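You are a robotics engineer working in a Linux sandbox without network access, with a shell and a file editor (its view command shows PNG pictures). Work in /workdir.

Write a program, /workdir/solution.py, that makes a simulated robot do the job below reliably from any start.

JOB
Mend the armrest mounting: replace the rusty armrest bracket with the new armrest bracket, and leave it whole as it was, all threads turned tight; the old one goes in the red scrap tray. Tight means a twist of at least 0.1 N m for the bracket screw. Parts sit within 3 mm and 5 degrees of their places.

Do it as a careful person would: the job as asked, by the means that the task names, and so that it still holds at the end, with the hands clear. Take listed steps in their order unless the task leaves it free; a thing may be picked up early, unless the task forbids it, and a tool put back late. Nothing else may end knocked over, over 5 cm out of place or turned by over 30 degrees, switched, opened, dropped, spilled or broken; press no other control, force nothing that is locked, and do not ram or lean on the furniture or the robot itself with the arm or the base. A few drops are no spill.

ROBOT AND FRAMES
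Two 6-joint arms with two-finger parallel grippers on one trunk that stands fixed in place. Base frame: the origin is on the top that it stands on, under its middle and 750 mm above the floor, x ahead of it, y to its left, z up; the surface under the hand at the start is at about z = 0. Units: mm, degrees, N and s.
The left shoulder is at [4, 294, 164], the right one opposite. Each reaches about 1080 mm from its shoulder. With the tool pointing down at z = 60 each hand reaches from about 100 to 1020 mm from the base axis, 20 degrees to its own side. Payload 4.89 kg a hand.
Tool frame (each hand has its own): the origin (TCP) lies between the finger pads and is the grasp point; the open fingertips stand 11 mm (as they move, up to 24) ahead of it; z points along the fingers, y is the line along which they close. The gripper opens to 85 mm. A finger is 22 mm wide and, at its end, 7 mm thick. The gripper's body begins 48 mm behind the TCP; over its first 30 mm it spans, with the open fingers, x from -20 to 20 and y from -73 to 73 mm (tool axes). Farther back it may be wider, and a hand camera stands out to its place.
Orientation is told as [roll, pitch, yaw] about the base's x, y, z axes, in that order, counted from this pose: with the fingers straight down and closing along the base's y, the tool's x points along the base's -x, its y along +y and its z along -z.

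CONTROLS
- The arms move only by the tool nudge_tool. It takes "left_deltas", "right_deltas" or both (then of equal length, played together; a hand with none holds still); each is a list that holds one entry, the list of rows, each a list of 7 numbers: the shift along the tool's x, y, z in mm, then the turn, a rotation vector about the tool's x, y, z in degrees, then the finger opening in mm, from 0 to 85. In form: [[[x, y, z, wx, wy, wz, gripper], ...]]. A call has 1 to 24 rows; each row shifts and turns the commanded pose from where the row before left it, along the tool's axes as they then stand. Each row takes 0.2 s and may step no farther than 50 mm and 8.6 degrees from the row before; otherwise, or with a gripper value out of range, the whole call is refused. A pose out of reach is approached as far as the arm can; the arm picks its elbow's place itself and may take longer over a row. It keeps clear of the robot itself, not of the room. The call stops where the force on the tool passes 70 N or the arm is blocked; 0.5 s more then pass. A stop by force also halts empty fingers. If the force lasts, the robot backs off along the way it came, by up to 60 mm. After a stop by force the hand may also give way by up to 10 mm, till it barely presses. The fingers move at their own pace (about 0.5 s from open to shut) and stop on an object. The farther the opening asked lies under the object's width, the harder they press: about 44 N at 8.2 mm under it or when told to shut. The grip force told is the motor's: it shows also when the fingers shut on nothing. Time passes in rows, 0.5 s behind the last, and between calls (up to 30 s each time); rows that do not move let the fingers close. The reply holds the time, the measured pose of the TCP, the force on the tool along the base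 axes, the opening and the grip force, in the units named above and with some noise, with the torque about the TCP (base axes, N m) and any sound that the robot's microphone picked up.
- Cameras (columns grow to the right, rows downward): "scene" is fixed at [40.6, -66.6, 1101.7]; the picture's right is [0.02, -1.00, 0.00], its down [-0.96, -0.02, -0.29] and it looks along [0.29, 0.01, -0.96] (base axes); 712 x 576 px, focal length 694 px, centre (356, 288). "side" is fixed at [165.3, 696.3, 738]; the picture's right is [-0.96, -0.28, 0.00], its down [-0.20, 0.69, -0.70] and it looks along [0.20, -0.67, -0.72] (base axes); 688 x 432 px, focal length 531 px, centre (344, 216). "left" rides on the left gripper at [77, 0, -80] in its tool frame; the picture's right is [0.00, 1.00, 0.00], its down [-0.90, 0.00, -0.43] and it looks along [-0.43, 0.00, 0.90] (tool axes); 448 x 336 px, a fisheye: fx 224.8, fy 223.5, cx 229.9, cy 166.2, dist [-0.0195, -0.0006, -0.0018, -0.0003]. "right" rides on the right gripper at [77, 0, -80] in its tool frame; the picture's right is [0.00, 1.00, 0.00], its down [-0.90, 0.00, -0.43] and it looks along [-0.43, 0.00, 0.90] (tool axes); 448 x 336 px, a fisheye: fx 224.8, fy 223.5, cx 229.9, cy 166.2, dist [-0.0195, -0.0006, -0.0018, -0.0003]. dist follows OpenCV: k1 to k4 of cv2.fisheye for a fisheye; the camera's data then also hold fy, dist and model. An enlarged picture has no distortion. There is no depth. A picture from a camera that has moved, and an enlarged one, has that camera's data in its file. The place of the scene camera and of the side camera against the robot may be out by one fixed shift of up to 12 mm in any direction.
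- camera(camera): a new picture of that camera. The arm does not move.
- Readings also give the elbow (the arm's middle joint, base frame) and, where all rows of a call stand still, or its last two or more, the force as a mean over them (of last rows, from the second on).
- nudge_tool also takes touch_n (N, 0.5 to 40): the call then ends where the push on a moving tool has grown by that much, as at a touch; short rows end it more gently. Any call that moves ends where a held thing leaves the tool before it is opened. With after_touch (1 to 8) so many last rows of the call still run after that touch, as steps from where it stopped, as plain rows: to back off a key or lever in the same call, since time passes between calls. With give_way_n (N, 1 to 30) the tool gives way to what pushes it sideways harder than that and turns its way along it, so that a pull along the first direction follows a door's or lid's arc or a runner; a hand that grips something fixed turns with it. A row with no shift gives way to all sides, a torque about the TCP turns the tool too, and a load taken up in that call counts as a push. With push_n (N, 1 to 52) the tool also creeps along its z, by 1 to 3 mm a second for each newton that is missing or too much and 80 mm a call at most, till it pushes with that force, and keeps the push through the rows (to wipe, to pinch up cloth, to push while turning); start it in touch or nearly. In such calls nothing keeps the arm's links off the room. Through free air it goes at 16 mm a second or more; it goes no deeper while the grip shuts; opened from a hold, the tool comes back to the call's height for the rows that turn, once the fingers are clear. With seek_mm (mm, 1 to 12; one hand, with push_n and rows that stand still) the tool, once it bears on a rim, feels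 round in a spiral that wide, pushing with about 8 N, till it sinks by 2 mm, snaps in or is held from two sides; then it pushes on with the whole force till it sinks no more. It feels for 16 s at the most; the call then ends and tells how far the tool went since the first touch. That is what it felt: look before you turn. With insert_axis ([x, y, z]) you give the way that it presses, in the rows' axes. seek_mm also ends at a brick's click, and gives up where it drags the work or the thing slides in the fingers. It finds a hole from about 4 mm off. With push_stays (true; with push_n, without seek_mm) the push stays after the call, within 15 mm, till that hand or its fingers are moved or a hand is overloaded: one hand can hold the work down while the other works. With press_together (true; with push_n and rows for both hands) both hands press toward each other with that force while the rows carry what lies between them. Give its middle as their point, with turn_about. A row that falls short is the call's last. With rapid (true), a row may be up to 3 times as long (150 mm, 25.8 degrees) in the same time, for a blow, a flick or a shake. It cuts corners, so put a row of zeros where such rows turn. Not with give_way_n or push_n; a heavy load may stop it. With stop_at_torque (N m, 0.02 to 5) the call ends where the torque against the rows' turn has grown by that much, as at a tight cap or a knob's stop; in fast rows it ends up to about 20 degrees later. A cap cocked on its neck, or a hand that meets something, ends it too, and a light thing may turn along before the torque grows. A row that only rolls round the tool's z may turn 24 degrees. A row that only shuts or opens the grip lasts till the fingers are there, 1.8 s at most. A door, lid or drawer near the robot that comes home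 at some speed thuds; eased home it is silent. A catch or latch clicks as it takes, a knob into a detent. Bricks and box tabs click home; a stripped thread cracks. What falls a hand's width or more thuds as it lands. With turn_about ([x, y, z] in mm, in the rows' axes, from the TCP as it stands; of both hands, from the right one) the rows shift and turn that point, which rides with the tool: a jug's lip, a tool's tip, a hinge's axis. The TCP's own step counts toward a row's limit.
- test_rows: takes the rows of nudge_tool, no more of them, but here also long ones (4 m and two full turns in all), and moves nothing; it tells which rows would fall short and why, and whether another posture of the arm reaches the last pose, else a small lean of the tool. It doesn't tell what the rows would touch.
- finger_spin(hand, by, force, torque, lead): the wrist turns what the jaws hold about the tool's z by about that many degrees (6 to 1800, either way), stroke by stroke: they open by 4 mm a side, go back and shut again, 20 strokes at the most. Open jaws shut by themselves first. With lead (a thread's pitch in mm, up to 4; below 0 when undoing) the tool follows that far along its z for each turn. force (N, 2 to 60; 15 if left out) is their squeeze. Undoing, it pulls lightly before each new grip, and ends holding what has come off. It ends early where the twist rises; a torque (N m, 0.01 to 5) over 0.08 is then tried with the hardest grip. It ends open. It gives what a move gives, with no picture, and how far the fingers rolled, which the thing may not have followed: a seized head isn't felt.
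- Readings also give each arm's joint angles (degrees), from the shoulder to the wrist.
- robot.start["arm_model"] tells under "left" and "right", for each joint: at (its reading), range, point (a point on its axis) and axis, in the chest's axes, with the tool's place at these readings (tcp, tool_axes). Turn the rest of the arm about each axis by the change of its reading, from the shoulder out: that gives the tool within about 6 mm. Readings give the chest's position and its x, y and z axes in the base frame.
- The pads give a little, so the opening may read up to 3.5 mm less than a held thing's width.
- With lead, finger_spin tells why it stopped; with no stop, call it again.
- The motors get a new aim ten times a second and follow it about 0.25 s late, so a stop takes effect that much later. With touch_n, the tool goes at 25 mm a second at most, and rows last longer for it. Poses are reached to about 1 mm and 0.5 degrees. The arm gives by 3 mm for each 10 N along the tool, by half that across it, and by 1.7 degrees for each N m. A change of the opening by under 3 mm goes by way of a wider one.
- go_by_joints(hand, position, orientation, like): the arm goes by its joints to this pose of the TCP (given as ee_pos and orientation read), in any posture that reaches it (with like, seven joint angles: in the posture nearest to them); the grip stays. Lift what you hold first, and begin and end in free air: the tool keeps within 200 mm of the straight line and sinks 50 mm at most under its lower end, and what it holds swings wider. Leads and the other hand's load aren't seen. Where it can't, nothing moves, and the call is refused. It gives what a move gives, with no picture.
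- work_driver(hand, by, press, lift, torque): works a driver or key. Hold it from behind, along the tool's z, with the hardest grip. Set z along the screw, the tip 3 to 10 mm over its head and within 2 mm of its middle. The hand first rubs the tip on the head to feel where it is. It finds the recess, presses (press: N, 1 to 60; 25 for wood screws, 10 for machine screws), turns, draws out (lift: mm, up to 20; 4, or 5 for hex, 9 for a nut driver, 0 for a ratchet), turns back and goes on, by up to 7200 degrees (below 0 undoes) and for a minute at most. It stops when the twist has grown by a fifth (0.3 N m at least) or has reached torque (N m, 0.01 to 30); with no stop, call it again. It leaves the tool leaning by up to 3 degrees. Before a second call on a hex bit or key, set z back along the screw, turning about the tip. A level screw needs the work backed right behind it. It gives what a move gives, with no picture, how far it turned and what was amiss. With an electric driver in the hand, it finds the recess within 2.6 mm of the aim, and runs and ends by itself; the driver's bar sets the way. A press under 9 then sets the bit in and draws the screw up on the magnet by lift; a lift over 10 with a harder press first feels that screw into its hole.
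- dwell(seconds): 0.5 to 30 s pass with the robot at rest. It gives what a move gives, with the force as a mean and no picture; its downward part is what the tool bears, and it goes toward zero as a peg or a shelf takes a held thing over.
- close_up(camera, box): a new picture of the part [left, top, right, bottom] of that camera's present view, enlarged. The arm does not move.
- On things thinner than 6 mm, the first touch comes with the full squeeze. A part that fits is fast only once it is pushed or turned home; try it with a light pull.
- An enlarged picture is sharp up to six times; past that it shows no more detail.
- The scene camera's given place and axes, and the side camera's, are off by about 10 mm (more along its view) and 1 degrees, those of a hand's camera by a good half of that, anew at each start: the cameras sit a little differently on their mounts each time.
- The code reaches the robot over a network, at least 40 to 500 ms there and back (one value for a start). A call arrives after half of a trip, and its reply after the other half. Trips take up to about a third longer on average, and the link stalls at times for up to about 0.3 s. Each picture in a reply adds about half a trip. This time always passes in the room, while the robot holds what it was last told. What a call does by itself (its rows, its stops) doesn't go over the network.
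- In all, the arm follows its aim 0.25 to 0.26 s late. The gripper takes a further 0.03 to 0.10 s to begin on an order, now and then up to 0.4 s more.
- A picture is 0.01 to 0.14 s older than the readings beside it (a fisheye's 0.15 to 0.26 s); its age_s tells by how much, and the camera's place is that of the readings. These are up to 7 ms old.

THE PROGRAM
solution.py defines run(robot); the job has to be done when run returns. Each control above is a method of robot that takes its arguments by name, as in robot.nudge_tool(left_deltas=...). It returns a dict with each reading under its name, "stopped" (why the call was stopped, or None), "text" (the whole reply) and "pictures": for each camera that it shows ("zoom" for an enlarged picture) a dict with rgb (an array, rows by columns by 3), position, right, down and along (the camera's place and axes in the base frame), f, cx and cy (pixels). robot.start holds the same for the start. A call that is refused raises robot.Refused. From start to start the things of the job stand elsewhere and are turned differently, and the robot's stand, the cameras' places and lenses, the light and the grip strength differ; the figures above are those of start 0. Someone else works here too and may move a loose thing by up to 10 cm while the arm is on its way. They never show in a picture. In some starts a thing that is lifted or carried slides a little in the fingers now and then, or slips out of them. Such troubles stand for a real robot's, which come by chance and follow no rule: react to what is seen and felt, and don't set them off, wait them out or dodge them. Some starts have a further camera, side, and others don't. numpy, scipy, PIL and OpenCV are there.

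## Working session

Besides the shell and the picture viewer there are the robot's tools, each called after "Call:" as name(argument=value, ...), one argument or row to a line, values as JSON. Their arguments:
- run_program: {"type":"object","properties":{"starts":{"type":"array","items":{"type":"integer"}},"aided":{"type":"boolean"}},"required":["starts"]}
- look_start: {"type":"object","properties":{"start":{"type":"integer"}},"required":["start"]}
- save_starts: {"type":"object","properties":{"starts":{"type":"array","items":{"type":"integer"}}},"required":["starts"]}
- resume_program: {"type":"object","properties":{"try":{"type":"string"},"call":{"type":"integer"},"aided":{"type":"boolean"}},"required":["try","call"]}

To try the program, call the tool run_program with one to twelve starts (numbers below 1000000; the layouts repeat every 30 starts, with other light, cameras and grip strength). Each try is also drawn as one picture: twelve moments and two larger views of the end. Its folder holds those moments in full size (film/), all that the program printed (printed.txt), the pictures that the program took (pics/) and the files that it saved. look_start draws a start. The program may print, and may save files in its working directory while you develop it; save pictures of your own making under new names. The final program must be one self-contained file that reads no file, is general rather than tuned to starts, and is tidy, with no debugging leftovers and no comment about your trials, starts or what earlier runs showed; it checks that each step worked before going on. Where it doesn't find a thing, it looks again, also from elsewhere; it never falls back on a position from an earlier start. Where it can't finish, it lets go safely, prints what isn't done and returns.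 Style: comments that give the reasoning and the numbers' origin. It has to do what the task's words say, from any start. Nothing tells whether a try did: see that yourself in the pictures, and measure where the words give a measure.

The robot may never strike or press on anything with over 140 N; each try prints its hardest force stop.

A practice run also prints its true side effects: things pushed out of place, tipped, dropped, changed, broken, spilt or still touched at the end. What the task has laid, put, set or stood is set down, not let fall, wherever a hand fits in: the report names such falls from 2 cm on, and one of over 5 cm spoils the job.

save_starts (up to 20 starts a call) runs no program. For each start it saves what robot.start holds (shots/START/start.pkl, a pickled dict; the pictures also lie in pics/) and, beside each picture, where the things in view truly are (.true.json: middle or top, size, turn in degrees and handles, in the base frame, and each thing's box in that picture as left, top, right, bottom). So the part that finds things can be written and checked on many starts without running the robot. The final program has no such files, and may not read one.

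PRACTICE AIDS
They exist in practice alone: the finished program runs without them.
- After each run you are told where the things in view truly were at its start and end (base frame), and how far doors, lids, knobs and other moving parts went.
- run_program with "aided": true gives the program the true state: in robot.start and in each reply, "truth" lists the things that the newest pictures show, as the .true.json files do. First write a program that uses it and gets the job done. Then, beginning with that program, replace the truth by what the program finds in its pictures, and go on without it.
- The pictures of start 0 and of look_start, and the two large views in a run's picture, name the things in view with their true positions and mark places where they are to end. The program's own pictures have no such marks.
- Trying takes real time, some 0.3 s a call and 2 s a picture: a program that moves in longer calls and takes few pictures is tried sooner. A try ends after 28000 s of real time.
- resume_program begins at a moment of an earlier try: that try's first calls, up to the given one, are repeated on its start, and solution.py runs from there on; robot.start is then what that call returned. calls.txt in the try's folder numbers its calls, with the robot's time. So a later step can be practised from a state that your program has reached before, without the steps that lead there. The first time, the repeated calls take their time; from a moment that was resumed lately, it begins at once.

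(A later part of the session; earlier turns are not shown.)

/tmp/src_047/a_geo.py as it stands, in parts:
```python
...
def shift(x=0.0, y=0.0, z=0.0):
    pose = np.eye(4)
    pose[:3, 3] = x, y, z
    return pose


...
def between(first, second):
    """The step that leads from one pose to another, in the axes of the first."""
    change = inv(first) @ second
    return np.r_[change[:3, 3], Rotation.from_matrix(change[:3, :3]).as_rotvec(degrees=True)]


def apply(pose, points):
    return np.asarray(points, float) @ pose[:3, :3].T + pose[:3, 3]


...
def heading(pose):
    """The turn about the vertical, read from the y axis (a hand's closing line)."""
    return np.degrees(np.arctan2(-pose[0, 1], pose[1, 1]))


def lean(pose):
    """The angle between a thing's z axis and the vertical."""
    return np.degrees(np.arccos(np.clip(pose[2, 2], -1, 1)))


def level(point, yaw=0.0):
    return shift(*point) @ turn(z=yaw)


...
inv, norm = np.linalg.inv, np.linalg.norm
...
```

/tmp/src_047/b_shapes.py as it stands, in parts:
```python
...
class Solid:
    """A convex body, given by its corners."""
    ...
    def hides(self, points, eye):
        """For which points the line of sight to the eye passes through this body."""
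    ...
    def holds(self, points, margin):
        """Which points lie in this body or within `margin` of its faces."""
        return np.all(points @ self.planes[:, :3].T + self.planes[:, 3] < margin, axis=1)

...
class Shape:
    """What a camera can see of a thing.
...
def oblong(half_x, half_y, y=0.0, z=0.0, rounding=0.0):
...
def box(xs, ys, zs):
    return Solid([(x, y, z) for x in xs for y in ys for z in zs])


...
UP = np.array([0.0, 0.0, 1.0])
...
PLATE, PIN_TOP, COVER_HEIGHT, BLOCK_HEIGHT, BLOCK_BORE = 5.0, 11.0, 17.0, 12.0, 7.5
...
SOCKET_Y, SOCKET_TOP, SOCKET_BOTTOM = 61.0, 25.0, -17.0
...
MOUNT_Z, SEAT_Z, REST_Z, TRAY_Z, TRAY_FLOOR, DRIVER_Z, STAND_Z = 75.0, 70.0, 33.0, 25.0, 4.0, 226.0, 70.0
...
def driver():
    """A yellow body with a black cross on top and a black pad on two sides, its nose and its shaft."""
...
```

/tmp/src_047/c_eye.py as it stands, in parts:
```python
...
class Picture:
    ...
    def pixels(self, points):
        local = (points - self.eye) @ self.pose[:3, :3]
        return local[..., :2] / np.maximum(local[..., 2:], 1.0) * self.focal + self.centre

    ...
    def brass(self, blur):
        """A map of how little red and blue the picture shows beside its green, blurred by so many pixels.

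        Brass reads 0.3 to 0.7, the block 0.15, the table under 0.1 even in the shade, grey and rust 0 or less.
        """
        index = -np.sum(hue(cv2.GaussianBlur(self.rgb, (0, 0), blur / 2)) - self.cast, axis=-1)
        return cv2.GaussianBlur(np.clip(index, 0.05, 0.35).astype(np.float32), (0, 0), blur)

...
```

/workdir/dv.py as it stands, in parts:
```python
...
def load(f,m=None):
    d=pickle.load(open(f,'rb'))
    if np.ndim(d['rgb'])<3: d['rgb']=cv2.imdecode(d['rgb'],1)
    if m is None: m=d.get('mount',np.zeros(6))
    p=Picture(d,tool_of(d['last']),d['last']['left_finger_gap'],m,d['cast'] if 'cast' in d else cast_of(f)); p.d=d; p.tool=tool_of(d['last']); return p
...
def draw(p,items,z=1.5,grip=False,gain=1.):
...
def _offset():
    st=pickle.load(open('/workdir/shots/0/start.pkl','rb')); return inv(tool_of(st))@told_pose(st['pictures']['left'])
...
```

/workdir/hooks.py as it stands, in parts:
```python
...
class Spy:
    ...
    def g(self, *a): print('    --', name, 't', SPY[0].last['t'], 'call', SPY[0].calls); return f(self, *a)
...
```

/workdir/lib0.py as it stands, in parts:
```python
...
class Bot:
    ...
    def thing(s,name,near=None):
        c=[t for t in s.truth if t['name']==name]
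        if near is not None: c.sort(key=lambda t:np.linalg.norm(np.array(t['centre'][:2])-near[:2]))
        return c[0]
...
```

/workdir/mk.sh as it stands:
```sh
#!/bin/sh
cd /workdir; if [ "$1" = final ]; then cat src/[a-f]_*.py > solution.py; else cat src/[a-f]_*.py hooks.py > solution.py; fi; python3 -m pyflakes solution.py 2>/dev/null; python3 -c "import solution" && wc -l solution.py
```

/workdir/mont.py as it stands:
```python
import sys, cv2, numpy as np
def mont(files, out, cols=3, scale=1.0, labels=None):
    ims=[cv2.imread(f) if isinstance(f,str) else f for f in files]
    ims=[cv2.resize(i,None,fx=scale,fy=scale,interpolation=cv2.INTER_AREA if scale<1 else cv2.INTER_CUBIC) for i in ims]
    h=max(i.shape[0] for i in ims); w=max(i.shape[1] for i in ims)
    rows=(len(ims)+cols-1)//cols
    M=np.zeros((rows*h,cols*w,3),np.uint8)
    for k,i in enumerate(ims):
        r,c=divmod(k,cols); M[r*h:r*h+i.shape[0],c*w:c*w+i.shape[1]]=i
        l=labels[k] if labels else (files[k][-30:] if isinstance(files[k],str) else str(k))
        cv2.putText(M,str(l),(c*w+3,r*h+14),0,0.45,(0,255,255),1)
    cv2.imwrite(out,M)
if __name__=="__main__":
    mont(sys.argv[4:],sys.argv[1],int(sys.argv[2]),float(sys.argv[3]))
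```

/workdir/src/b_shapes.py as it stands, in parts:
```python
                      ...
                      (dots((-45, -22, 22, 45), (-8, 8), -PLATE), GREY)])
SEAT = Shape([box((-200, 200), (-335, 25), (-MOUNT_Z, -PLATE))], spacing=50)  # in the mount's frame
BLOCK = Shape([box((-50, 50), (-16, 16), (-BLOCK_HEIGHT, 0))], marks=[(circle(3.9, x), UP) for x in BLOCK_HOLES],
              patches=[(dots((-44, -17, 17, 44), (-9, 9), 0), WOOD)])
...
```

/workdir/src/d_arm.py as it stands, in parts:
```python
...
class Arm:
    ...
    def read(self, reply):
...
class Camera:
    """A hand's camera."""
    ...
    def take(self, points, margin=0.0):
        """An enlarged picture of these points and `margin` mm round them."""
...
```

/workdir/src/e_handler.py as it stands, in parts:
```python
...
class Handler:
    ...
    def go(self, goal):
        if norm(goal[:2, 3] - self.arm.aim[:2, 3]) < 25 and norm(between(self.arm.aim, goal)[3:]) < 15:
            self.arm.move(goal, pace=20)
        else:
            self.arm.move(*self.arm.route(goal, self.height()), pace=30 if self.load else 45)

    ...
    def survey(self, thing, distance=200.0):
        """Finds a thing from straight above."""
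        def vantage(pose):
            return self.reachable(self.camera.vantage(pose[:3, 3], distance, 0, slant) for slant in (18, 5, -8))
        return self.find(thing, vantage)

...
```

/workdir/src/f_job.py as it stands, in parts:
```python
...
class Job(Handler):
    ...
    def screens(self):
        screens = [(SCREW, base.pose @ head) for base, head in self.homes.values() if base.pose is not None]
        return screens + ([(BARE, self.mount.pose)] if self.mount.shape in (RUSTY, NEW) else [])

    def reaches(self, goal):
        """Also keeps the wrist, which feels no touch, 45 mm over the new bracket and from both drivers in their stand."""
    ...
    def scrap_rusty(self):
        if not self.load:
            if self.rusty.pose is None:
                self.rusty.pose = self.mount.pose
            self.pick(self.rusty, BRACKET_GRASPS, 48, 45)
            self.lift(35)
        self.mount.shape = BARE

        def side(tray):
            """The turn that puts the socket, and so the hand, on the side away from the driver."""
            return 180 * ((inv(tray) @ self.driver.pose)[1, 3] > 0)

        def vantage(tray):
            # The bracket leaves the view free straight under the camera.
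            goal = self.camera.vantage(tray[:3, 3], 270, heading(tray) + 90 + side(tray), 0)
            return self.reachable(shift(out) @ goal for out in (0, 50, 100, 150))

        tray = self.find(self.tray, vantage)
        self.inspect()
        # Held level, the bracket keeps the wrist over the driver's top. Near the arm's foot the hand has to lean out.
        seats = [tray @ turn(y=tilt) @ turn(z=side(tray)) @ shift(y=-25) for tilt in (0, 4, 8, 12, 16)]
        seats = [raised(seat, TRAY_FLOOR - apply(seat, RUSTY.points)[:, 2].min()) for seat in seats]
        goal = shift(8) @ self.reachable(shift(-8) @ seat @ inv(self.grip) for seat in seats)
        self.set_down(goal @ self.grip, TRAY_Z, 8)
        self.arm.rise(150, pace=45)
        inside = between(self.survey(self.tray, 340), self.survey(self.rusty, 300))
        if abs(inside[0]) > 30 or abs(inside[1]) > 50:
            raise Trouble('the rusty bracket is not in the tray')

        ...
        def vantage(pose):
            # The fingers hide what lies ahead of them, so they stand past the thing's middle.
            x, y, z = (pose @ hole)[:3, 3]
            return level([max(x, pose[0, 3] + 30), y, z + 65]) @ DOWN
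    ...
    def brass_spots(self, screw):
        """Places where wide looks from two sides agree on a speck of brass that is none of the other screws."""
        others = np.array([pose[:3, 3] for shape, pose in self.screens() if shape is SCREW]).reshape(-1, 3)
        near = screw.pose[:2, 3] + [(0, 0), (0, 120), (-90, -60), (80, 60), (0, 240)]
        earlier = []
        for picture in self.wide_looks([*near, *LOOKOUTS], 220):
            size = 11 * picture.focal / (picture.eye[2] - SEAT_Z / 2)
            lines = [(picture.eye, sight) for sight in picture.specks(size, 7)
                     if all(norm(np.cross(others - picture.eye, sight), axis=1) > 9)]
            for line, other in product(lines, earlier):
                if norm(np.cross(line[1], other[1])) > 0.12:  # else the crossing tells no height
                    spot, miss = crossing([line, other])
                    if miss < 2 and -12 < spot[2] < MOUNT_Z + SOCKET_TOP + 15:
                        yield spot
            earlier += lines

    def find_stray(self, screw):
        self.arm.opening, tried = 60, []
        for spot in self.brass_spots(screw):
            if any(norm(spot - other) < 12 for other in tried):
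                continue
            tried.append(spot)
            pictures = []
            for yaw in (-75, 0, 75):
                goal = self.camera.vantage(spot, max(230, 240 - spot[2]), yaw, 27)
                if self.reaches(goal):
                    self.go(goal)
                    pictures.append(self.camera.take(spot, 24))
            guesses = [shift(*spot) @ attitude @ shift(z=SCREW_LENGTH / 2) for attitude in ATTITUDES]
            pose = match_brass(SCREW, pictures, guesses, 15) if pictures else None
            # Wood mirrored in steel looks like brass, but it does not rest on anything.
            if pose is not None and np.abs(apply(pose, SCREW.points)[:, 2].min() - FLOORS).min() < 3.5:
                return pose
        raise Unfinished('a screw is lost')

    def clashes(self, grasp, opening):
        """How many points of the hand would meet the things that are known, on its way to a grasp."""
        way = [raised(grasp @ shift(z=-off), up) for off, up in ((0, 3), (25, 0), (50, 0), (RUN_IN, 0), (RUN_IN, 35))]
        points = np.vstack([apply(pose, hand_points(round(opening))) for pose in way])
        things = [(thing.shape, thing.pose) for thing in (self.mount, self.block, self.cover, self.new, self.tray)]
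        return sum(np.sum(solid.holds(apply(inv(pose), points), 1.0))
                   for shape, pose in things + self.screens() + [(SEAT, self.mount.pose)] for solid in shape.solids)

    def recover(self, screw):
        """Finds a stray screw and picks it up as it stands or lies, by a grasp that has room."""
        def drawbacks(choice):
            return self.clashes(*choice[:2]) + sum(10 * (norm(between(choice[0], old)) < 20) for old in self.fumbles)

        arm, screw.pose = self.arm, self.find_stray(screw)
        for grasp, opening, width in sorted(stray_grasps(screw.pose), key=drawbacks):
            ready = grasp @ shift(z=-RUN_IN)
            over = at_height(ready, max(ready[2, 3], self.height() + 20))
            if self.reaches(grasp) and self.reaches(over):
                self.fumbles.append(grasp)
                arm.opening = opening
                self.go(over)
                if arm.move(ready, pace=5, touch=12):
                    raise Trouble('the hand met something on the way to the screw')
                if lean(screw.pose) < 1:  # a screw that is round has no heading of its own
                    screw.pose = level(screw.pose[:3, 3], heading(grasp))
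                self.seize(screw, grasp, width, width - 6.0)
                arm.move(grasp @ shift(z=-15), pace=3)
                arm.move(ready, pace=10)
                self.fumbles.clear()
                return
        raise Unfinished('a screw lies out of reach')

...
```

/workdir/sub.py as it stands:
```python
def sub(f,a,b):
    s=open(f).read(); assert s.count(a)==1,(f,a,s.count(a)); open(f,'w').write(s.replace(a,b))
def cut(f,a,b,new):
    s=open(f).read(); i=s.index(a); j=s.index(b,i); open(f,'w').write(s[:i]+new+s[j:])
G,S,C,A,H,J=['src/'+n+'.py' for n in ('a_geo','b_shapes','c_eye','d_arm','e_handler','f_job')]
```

View /workdir/v/a.png

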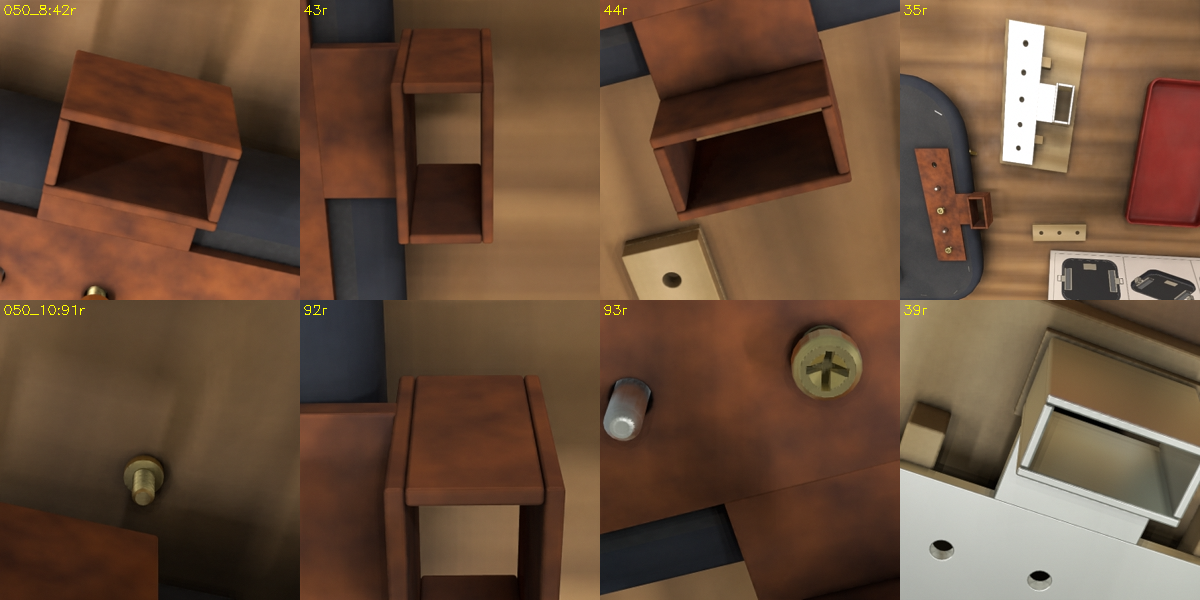

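```bash
cd /workdir; cat > e11.py <<'E'
from sub import *
sub(S,"""SEAT = Shape([box((-200, 200), (-335, 25), (-MOUNT_Z, -PLATE))], spacing=50)  # in the mount's frame
""","""# The seat, in the mount's frame.
SEAT = Shape([Solid(np.vstack([oblong(200, 180, -155, z, rounding=75) for z in (-MOUNT_Z, -PLATE)]))], spacing=50)
""")
sub(J,"""        earlier = []
""","""        drivers, earlier = apply(self.driver.pose, [40, 0, 0])[:2], []
""")
sub(J,"""                    if miss < 2 and -12 < spot[2] < MOUNT_Z + SOCKET_TOP + 15:
""","""                    # A close look needs 200 mm of room from the drivers, whose yellow also passes for brass.
                    if miss < 2 and -12 < spot[2] < MOUNT_Z + SOCKET_TOP + 15 and norm(spot[:2] - drivers) > 200:
""")
sub(J,'''    def find_stray(self, screw):''','''    def obstacles(self):
        """The solids that stand round the work, each with the pose of its thing."""
        things = [(thing.shape, thing.pose) for thing in (self.mount, self.block, self.cover, self.new)]
        return [(solid, pose) for shape, pose in things + self.screens() + [(SEAT, self.mount.pose)]
                for solid in shape.solids]

    def close_looks(self, spot):
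        """Pictures of a spot from three sides, as far apart as a free view allows; slanting, if it lies under something."""
        def free(goal):
            eye, point = (goal @ self.camera.offset)[:3, 3], spot + 6 * UP
            return not any(solid.hides(*apply(inv(pose), [point, eye])) for solid, pose in self.obstacles())

        for pitch, farther in ((0, 0), (15, 40)):
            goals = [self.camera.vantage(spot, max(230, 240 - spot[2]) + farther, yaw, 27, pitch)
                     for yaw in range(-150, 91, 15)]
            goals = list(filter(free, goals))
            if len(goals) >= 5:
                break
        for goal in [goals[1], goals[len(goals) // 2], goals[-2]] if len(goals) >= 5 else []:
            if self.reaches(goal):
                self.go(goal)
                yield self.camera.take(spot, 24)

    def find_stray(self, screw):''')
cut(J,"""            pictures = []
            for yaw in (-75, 0, 75):""","""            guesses = [shift(*spot)""","""            pictures = list(self.close_looks(spot))
""")
cut(J,"""        things = [(thing.shape, thing.pose) for thing in (self.mount, self.block, self.cover, self.new, self.tray)]""","""
    def recover(self, screw):""","""        return sum(np.sum(solid.holds(apply(inv(pose), points), 1.0)) for solid, pose in self.obstacles())
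""")
sub(J,"self.survey(self.rusty, 300)","self.survey(self.rusty, 340)")
E
python3 e11.py; ./mk.sh; cat > t30.py <<'E'
exec(open('t21.py').read().split("for name,m,pose")[0])
import dv
j=J((405,-95),[]); cam=Camera.__new__(Camera); cam.offset=dv._offset(); cam.take=lambda *a:0; j.camera=cam; j.reaches=lambda g:True
for p in ((24,57,8),(24,59,30),(-79,39,12),(0,67,5),(0,50,5),(0,40,5),(60,33,5),(50,130,5),(20,10,78),(20,10,72),(0,-60,72)):
    G=[]; j.go=G.append; list(j.close_looks(np.array(p)+[405,-95,0.])); print(p,[(round(heading(g)),round(180-lean(g)),round(g[2,3])) for g in G])
M=pickle.load(open('runs/050_start11/moves.pkl','rb'))
for m in M:
    if 254<m[8]<270: print(m[8],m[5],m[3][:3,3],round(heading(m[3])),round(180-lean(m[3])),between(m[3],m[4]))
p=load('runs/050_start8/p035.pkl'); ims=[draw(p,[(SEAT,level([355,-45,75]))],600/max(p.rgb.shape))]
p=load('runs/050_start8/p036.pkl'); ims+=[draw(p,[],600/max(p.rgb.shape))]
for k,p in enumerate((load('runs/050_start8/p035.pkl'),p)):
    z=600/max(p.rgb.shape)
    for zz in (-5,-40,-75): cv2.polylines(ims[k],[(p.pixels(apply(level([355,-45,75]),oblong(200,180,-155,zz,rounding=75)))*z).astype(np.int32)],True,(0,255,255))
mont(ims,'v/a.png',2,1)
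E
python3 t30.py
```

```text
1713 solution.py
(24, 57, 8) [(-135, 0, 135), (-90, 0, 135), (-60, 0, 135)]
(24, 59, 30) [(-135, 0, 155), (-105, 0, 155), (-90, 0, 155)]
(-79, 39, 12) [(-135, 0, 137), (-60, 0, 137), (15, 0, 137)]
(0, 67, 5) [(-135, 0, 134), (-75, 0, 134), (-30, 0, 134)]
(0, 50, 5) [(-135, 15, 152), (-60, 15, 152), (0, 15, 152)]
(0, 40, 5) [(-135, 15, 152), (-60, 15, 152), (0, 15, 152)]
(60, 33, 5) [(-135, 0, 134), (-75, 0, 134), (-15, 0, 134)]
(50, 130, 5) [(-135, 0, 134), (-30, 0, 134), (75, 0, 134)]
(20, 10, 78) [(-135, 0, 203), (-30, 0, 203), (75, 0, 203)]
(20, 10, 72) [(-135, 0, 197), (-30, 0, 197), (75, 0, 197)]
(0, -60, 72) [(-135, 0, 197), (-30, 0, 197), (75, 0, 197)]
254.7 7 [428.95  36.56  82.02] 90 40 [ 0.75 -0.75  0.92  0.14 -0.3   0.08]
260.2 24 [319.56 -23.29 149.87] -54 46 [-0.45  2.21 -0.64  0.16 -0.1   0.4 ]
263.8 15 [ 425.16 -289.41  125.  ] -150 50 [ 0.8  -0.61 -0.45  0.03  0.3  -0.19]
268.0 18 [ 425.16 -289.41   90.  ] -150 50 [ 6.11 -1.43 -6.25  0.22 -0.1   0.06]
269.1 3 [ 423.7 -288.6  128.7] -150 50 [-0.1   0.42  1.28  0.1   0.   -0.  ]
```

View /workdir/v/a.png

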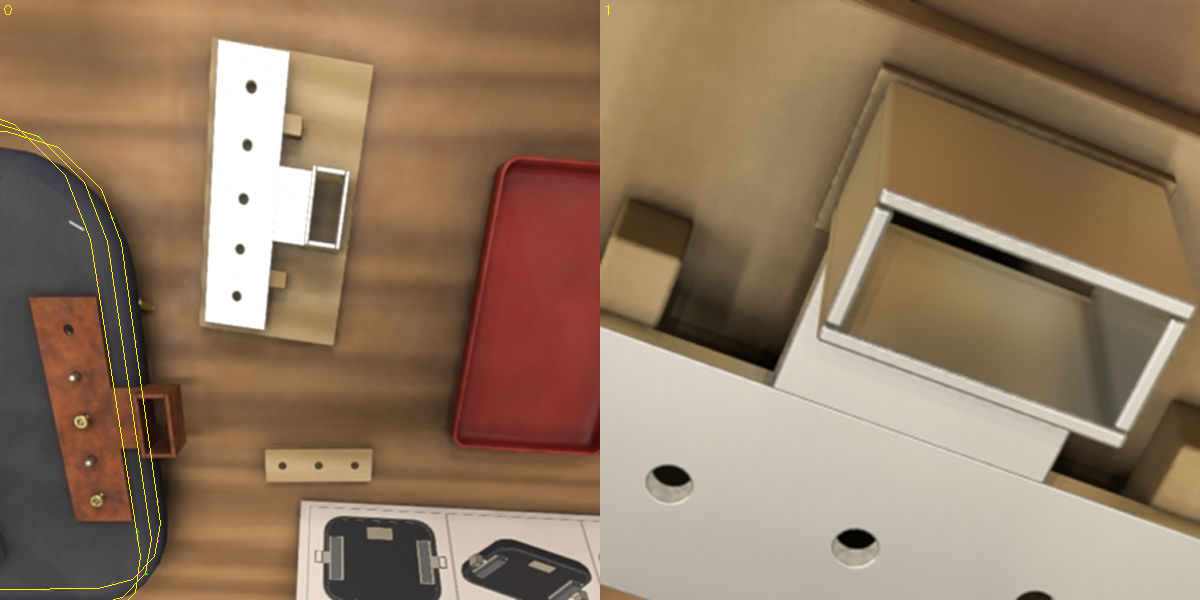

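```bash
cd /workdir; ls; wc -l src/*; cat mk.sh; cat sub.py
```

```text
M.pkl
M20.pkl
dv.py
e1.py
e10.py
e11.py
e2.py
e3.py
e4.py
e5.py
e6.py
e7.py
e8.py
e9.py
f.sh
hooks.py
ik.py
layouts.pkl
lib0.py
mk.sh
mont.py
moved.py
pics
pv.py
runs
shots
solution.py
src
start0
sub.py
t1.py
t10.py
t11.py
t12.py
t13.py
t14.py
t15.py
t15b.py
t16.py
t17.py
t18.py
t19.py
t2.py
t20.py
t21.py
t22.py
t23.py
t24.py
t25.py
t26.py
t27.py
t28.py
t29.py
t3.py
t30.py
t4.py
t5.py
t6.py
t7.py
t8.py
t9.py
v
vis0.py
x1.py
x10.py
x11.py
x2.py
x3.py
x4.py
x5.py
x6.py
x7.py
x8.py
x9.py
  103 src/a_geo.py
  191 src/b_shapes.py
  285 src/c_eye.py
  164 src/d_arm.py
  272 src/e_handler.py
  588 src/f_job.py
 1603 total
#!/bin/sh
cd /workdir; if [ "$1" = final ]; then cat src/[a-f]_*.py > solution.py; else cat src/[a-f]_*.py hooks.py > solution.py; fi; python3 -m pyflakes solution.py 2>/dev/null; python3 -c "import solution" && wc -l solution.py
def sub(f,a,b):
    s=open(f).read(); assert s.count(a)==1,(f,a,s.count(a)); open(f,'w').write(s.replace(a,b))
def cut(f,a,b,new):
    s=open(f).read(); i=s.index(a); j=s.index(b,i); open(f,'w').write(s[:i]+new+s[j:])
G,S,C,A,H,J=['src/'+n+'.py' for n in ('a_geo','b_shapes','c_eye','d_arm','e_handler','f_job')]
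```

```bash
cd /workdir; cat src/a_geo.py src/b_shapes.py
```

```text
"""Replace the rusty armrest bracket of a seat by the new one.

Order of work: cover off, screws undone with the electric driver and stood in
their block, rusty bracket into the red tray, new bracket onto the pins, screws
in and driven tight, cover on.

The left hand does the work; the right one only pushes the driver's bar across.
Every place comes from the left hand's camera: a thing is found by its outline
and colours, then its edge model is fitted to the picture. The same fit tells
how a thing sits in the fingers, so a slide there is allowed for. Lengths are in
mm, angles in degrees, poses are 4 x 4 matrices in the base frame.
"""
from functools import cache
from itertools import product

import cv2
import numpy as np
from scipy.optimize import least_squares
from scipy.spatial import ConvexHull
from scipy.spatial.transform import Rotation


class Trouble(Exception):
    """A step did not go as it should; it may be begun again with a new look."""


class Unfinished(Exception):
    """A step has failed too often, and the job cannot go on."""


# --------------------------------------------------------------------- poses

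def shift(x=0.0, y=0.0, z=0.0):
    pose = np.eye(4)
    pose[:3, 3] = x, y, z
    return pose


def turn(x=0.0, y=0.0, z=0.0):
    """The turn by a rotation vector."""
    pose = np.eye(4)
    pose[:3, :3] = Rotation.from_rotvec([x, y, z], degrees=True).as_matrix()
    return pose


def step(six):
    """A shift and a rotation vector, as in a row of nudge_tool, as a pose."""
    return shift(*six[:3]) @ turn(*six[3:])


def between(first, second):
    """The step that leads from one pose to another, in the axes of the first."""
    change = inv(first) @ second
    return np.r_[change[:3, 3], Rotation.from_matrix(change[:3, :3]).as_rotvec(degrees=True)]


def apply(pose, points):
    return np.asarray(points, float) @ pose[:3, :3].T + pose[:3, 3]


def unit(vectors):
    return vectors / (norm(vectors, axis=-1, keepdims=True) + 1e-12)


def wrap(angle):
    return (angle + 180.0) % 360.0 - 180.0


def heading(pose):
    """The turn about the vertical, read from the y axis (a hand's closing line)."""
    return np.degrees(np.arctan2(-pose[0, 1], pose[1, 1]))


def lean(pose):
    """The angle between a thing's z axis and the vertical."""
    return np.degrees(np.arccos(np.clip(pose[2, 2], -1, 1)))


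def level(point, yaw=0.0):
    return shift(*point) @ turn(z=yaw)


def raised(pose, by):
    return shift(z=by) @ pose


def at_height(pose, z):
    return raised(pose, z - pose[2, 3])


def crossing(lines):
    """The point nearest to some lines (each a point and a unit direction), and by how much they miss it."""
    across = [np.eye(3) - np.outer(way, way) for _, way in lines]
    place = np.linalg.solve(sum(across), sum(a @ point for a, (point, _) in zip(across, lines)))
    return place, max(norm(np.cross(place - point, way)) for point, way in lines)


def bearing(vector):
    return np.degrees(np.arctan2(vector[1], vector[0]))


inv, norm = np.linalg.inv, np.linalg.norm
DOWN = turn(y=180)  # the tool's axes at the orientation [0, 0, 0]


# -------------------------------------------------------------------- shapes

class Solid:
    """A convex body, given by its corners."""

    def __init__(self, corners):
        self.hull = ConvexHull(corners)
        self.planes = np.unique(self.hull.equations.round(6), axis=0)

    def hides(self, points, eye):
        """For which points the line of sight to the eye passes through this body."""
        sight = eye - points
        height = (points + 0.3 * unit(sight)) @ self.planes[:, :3].T + self.planes[:, 3]
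        rate = sight @ self.planes[:, :3].T + 1e-9
        enters = np.where(rate < 0, -height / rate, 0).max(axis=-1)
        leaves = np.where(rate > 0, -height / rate, 1).min(axis=-1)
        return np.maximum(enters, 0) < np.minimum(leaves, 1)

    def holds(self, points, margin):
        """Which points lie in this body or within `margin` of its faces."""
        return np.all(points @ self.planes[:, :3].T + self.planes[:, 3] < margin, axis=1)

    def edges(self):
        """The two ends of each edge and the normals of the two faces that meet in it."""
        hull = self.hull
        for face, neighbours in enumerate(hull.neighbors):
            for corner, other in enumerate(neighbours):
                normals = hull.equations[[face, other], :3]
                if other > face and normals[0] @ normals[1] < 0.9999:
                    yield (*hull.points[np.delete(hull.simplices[face], corner)], *normals)


class Shape:
    """What a camera can see of a thing.

    solids: its convex parts. marks: closed lines on its faces (holes, print), each
    with the face's normal. patches: points, and the colour that they show from above.
    spacing: the distance between its edge points, which also sets how finely it is searched for.
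    tolerance: how far its real edges may lie from these.
    """

    def __init__(self, solids, marks=(), patches=(), spacing=3.0, tolerance=0.4):
        self.solids, self.patches, self.spacing, self.tolerance = solids, patches, spacing, tolerance
        lines = [(*edge, owner) for owner, solid in enumerate(solids) for edge in solid.edges()]
        lines += [(a, b, normal, normal, -1) for loop, normal in marks for a, b in sides(loop)]
        samples = [(point, unit(b - a), front, back, owner, length / spacing)
                   for a, b, front, back, owner in lines for point, length in spread(a, b, spacing)]
        self.points, self.tangents, self.front, self.back, self.owner, lengths = map(np.array, zip(*samples))
        # Two faces that meet at under 50 degrees show no line, except as an outline.
        self.sharp = (np.sum(self.front * self.back, axis=1) < 0.64) | (self.owner < 0)
        # Marks are flat, so neither shade nor a side face shifts them: they count more.
        self.weights = lengths * np.where(self.owner < 0, 3.0, 1.0)

    def visible(self, eye):
        """The indices of the edge points that an eye (in the shape's frame) sees as edges."""
        sight = unit(eye - self.points)
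        front, back = np.sum(sight * self.front, axis=1), np.sum(sight * self.back, axis=1)
        index = np.flatnonzero((front * back < 0) | (self.sharp & (np.minimum(front, back) > 0.1)))
        for owner, solid in enumerate(self.solids):
            index = index[(self.owner[index] == owner) | ~solid.hides(self.points[index], eye)]
        return index


def sides(loop):
    return zip(loop, np.roll(loop, -1, axis=0))


def spread(a, b, spacing):
    """Points along a line, each with the length that it stands for."""
    count = max(1, round(norm(b - a) / spacing))
    return [(a + (b - a) * (k + 0.5) / count, norm(b - a) / count) for k in range(count)]


def circle(radius, x=0.0, y=0.0, z=0.0, corners=24):
    angles = np.arange(corners) * 2 * np.pi / corners
    return np.column_stack([radius * np.cos(angles), radius * np.sin(angles), 0 * angles]) + [x, y, z]


def oblong(half_x, half_y, y=0.0, z=0.0, rounding=0.0):
    quarters = circle(rounding, corners=12)
    loop = []
    for k, (sx, sy) in enumerate(((1, 1), (-1, 1), (-1, -1), (1, -1))):
        arc = quarters[np.arange(3 * k, 3 * k + 4) % 12] if rounding else quarters[:1]
        loop.append(arc + [sx * (half_x - rounding), y + sy * (half_y - rounding), z])
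    return np.vstack(loop)


def box(xs, ys, zs):
    return Solid([(x, y, z) for x in xs for y in ys for z in zs])


def turned(profile, x=0.0):
    """A round body from (radius, z) pairs."""
    return Solid(np.vstack([circle(radius, x, 0, z) for radius, z in profile]))


def dots(xs, ys, z):
    return np.array([(x, y, z) for x in xs for y in ys], float)


def fingertip(gap):
    """How far the fingertips stand ahead of the TCP; they swing on links 57 mm long."""
    return 24.3 - 57 + np.sqrt(57 ** 2 - (gap / 2 - 5.5) ** 2)


def gripper_solids(gap):
    """The parts of the gripper that can get in its own camera's way, in the tool frame."""
    tip, inner = fingertip(gap), gap / 2
    solids = [box((-38, 38), (-45, 45), (-120, -55))]
    for side in (-1, 1):
        solids.append(box((-11.5, 11.5), (side * (inner + 0.6), side * (inner + 15)), (tip - 40, tip + 0.5)))
        knuckle = dots((-20, 20), (side * (inner + 8), side * (inner + 34)), tip - 34)
        solids.append(Solid(np.vstack([knuckle, dots((-21, 21), (side * 4, side * 70), -70)])))
    return solids


@cache
def hand_points(gap):
    """Points on the edges of the gripper and of its camera's housing, in the tool frame."""
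    return Shape(gripper_solids(gap) + [box((55, 100), (-25, 25), (-110, -60))], spacing=5).points


# Colours, as ranges of red/green and of blue/green that hold under any light.
GREY = ((0.85, 1.12), (0.88, 1.3))
WOOD = ((1.08, 1.45), (0.55, 0.85))
RUST = ((1.3, 2.6), (0.6, 1.1))
RED = ((1.9, 20.0), (0.7, 1.5))
GREEN = ((0.02, 0.6), (0.2, 0.9))
YELLOW = ((1.1, 1.7), (0.01, 0.4))
BRASS = ((0.95, 1.3), (0.3, 0.85))

# The parts' sizes, measured in calibrated close pictures. A bracket's frame lies
# in its middle hole on top of the plate, x along the holes, y toward the socket.
# The "mount" is the frame of a bracket that sits on the seat. The cover's frame
# lies in its open underside, that of any other thing in the middle of its top.
UP = np.array([0.0, 0.0, 1.0])
SCREW_HOLES, PIN_HOLES, BLOCK_HOLES = (-66.0, 0.0, 66.0), (-33.0, 33.0), (-34.0, 0.0, 34.0)
PLATE, PIN_TOP, COVER_HEIGHT, BLOCK_HEIGHT, BLOCK_BORE = 5.0, 11.0, 17.0, 12.0, 7.5
SCREW_LENGTH, HEAD_HEIGHT, THREAD = 15.0, 4.0, 6.5  # THREAD: how far a screw turns in
SOCKET_Y, SOCKET_TOP, SOCKET_BOTTOM = 61.0, 25.0, -17.0
DRIVER_LENGTH, BAR_DEPTH, STAND_BORE = 220.0, 118.0, 64.0
# Heights over the table.
MOUNT_Z, SEAT_Z, REST_Z, TRAY_Z, TRAY_FLOOR, DRIVER_Z, STAND_Z = 75.0, 70.0, 33.0, 25.0, 4.0, 226.0, 70.0
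# On a flat top a bracket lies on its plate's far edge and its socket: 12 mm in 72.
LYING = shift(z=8.9) @ turn(x=9.5)

BRACKET_SOLIDS = [box((-88, 88), (-24, 24), (-PLATE, 0)), box((-24, 24), (24, 48), (-PLATE, 0)),
                  box((-24, 24), (48, 74), (SOCKET_BOTTOM, SOCKET_TOP))]


def bracket(colour):
    return Shape(BRACKET_SOLIDS, marks=[(circle(3.9, x), UP) for x in SCREW_HOLES + PIN_HOLES],
                 patches=[(dots(range(-70, 71, 20), (-19, 19), 0), colour),
                          (dots((-15, 0, 15), (30, 38), 0), colour)])


def driver():
    """A yellow body with a black cross on top and a black pad on two sides, its nose and its shaft."""
    rings = [(5.5 * (1 - np.sin(a)), 5.5 * (1 - np.cos(a))) for a in np.radians([0, 30, 60, 85])]
    body = Solid(np.vstack([oblong(20.7 - inset, 20.7 - inset, z=z, rounding=5.51 - inset)
                            for inset, depth in rings for z in (0.3 - depth, depth - 108.3)]))
    cross = np.vstack([apply(turn(z=90 * k), [(5, -1, 0.4), (5, 1, 0.4), (1, 1, 0.4)]) for k in range(4)])
    pad = np.array([(21.1, 12.85, -30), (21.1, -12.85, -30), (21.1, -12.85, -102), (21.1, 12.85, -102)])
    return Shape([body, turned([(14, -108), (14, -124), (5, -134)]), turned([(3.2, -134), (3.2, -208)])],
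                 marks=[(cross, UP)] + [(pad * [side, 1, 1], np.array([side, 0, 0])) for side in (-1, 1)],
                 patches=[(dots((-12, 12), (-12, 12), 0), YELLOW)])


NEW, RUSTY, DRIVER = bracket(GREY), bracket(RUST), driver()
COVER = Shape([box((-84, 84), (-16, 16), (0, COVER_HEIGHT))],
              patches=[(dots(range(-70, 71, 20), (-8, 8), COVER_HEIGHT), GREY)])
COVERED = Shape(BRACKET_SOLIDS + COVER.solids, patches=COVER.patches + RUSTY.patches[1:])
# The bare seat shows its two pins, and three threaded inserts in patches of bare wood.
BARE = Shape([turned([(3, -PLATE), (3, PIN_TOP - 1.5), (1.8, PIN_TOP)], x) for x in PIN_HOLES],
             marks=[(circle(radius, x, z=-PLATE), UP) for x in SCREW_HOLES for radius in (3.6, 5.1)], spacing=2,
             patches=[(np.vstack([circle(8, x, z=-PLATE, corners=4) for x in SCREW_HOLES]), WOOD),
                      (dots((-45, -22, 22, 45), (-8, 8), -PLATE), GREY)])
# The seat, in the mount's frame.
SEAT = Shape([Solid(np.vstack([oblong(200, 180, -155, z, rounding=75) for z in (-MOUNT_Z, -PLATE)]))], spacing=50)
BLOCK = Shape([box((-50, 50), (-16, 16), (-BLOCK_HEIGHT, 0))], marks=[(circle(3.9, x), UP) for x in BLOCK_HOLES],
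              patches=[(dots((-44, -17, 17, 44), (-9, 9), 0), WOOD)])
TRAY = Shape([Solid(np.vstack([oblong(110, 70, rounding=12), oblong(105, 65, z=-TRAY_Z, rounding=8)]))],
             patches=[(dots((-90, -45, 0, 45, 90), (-50, 0, 50), -12), RED)], spacing=6, tolerance=1.0)
# The stand's frame lies in the electric driver's hole.
STAND = Shape([box((-53, 137), (-35, 35), (-STAND_Z, 0))], marks=[(circle(5.3), UP)], spacing=4,
              patches=[(dots((-40, -20, 20), (-22, 0, 22), 0), WOOD)])
SCREW = Shape([turned([(4.27, 0), (5.5, -1.3), (5.5, -HEAD_HEIGHT)]),
               turned([(2.95, -HEAD_HEIGHT), (2.95, 1.6 - SCREW_LENGTH), (1.6, -SCREW_LENGTH)])],
              marks=[(circle(4.27), UP)], patches=[(circle(3.8, corners=8), BRASS)], spacing=0.45, tolerance=0.15)
```

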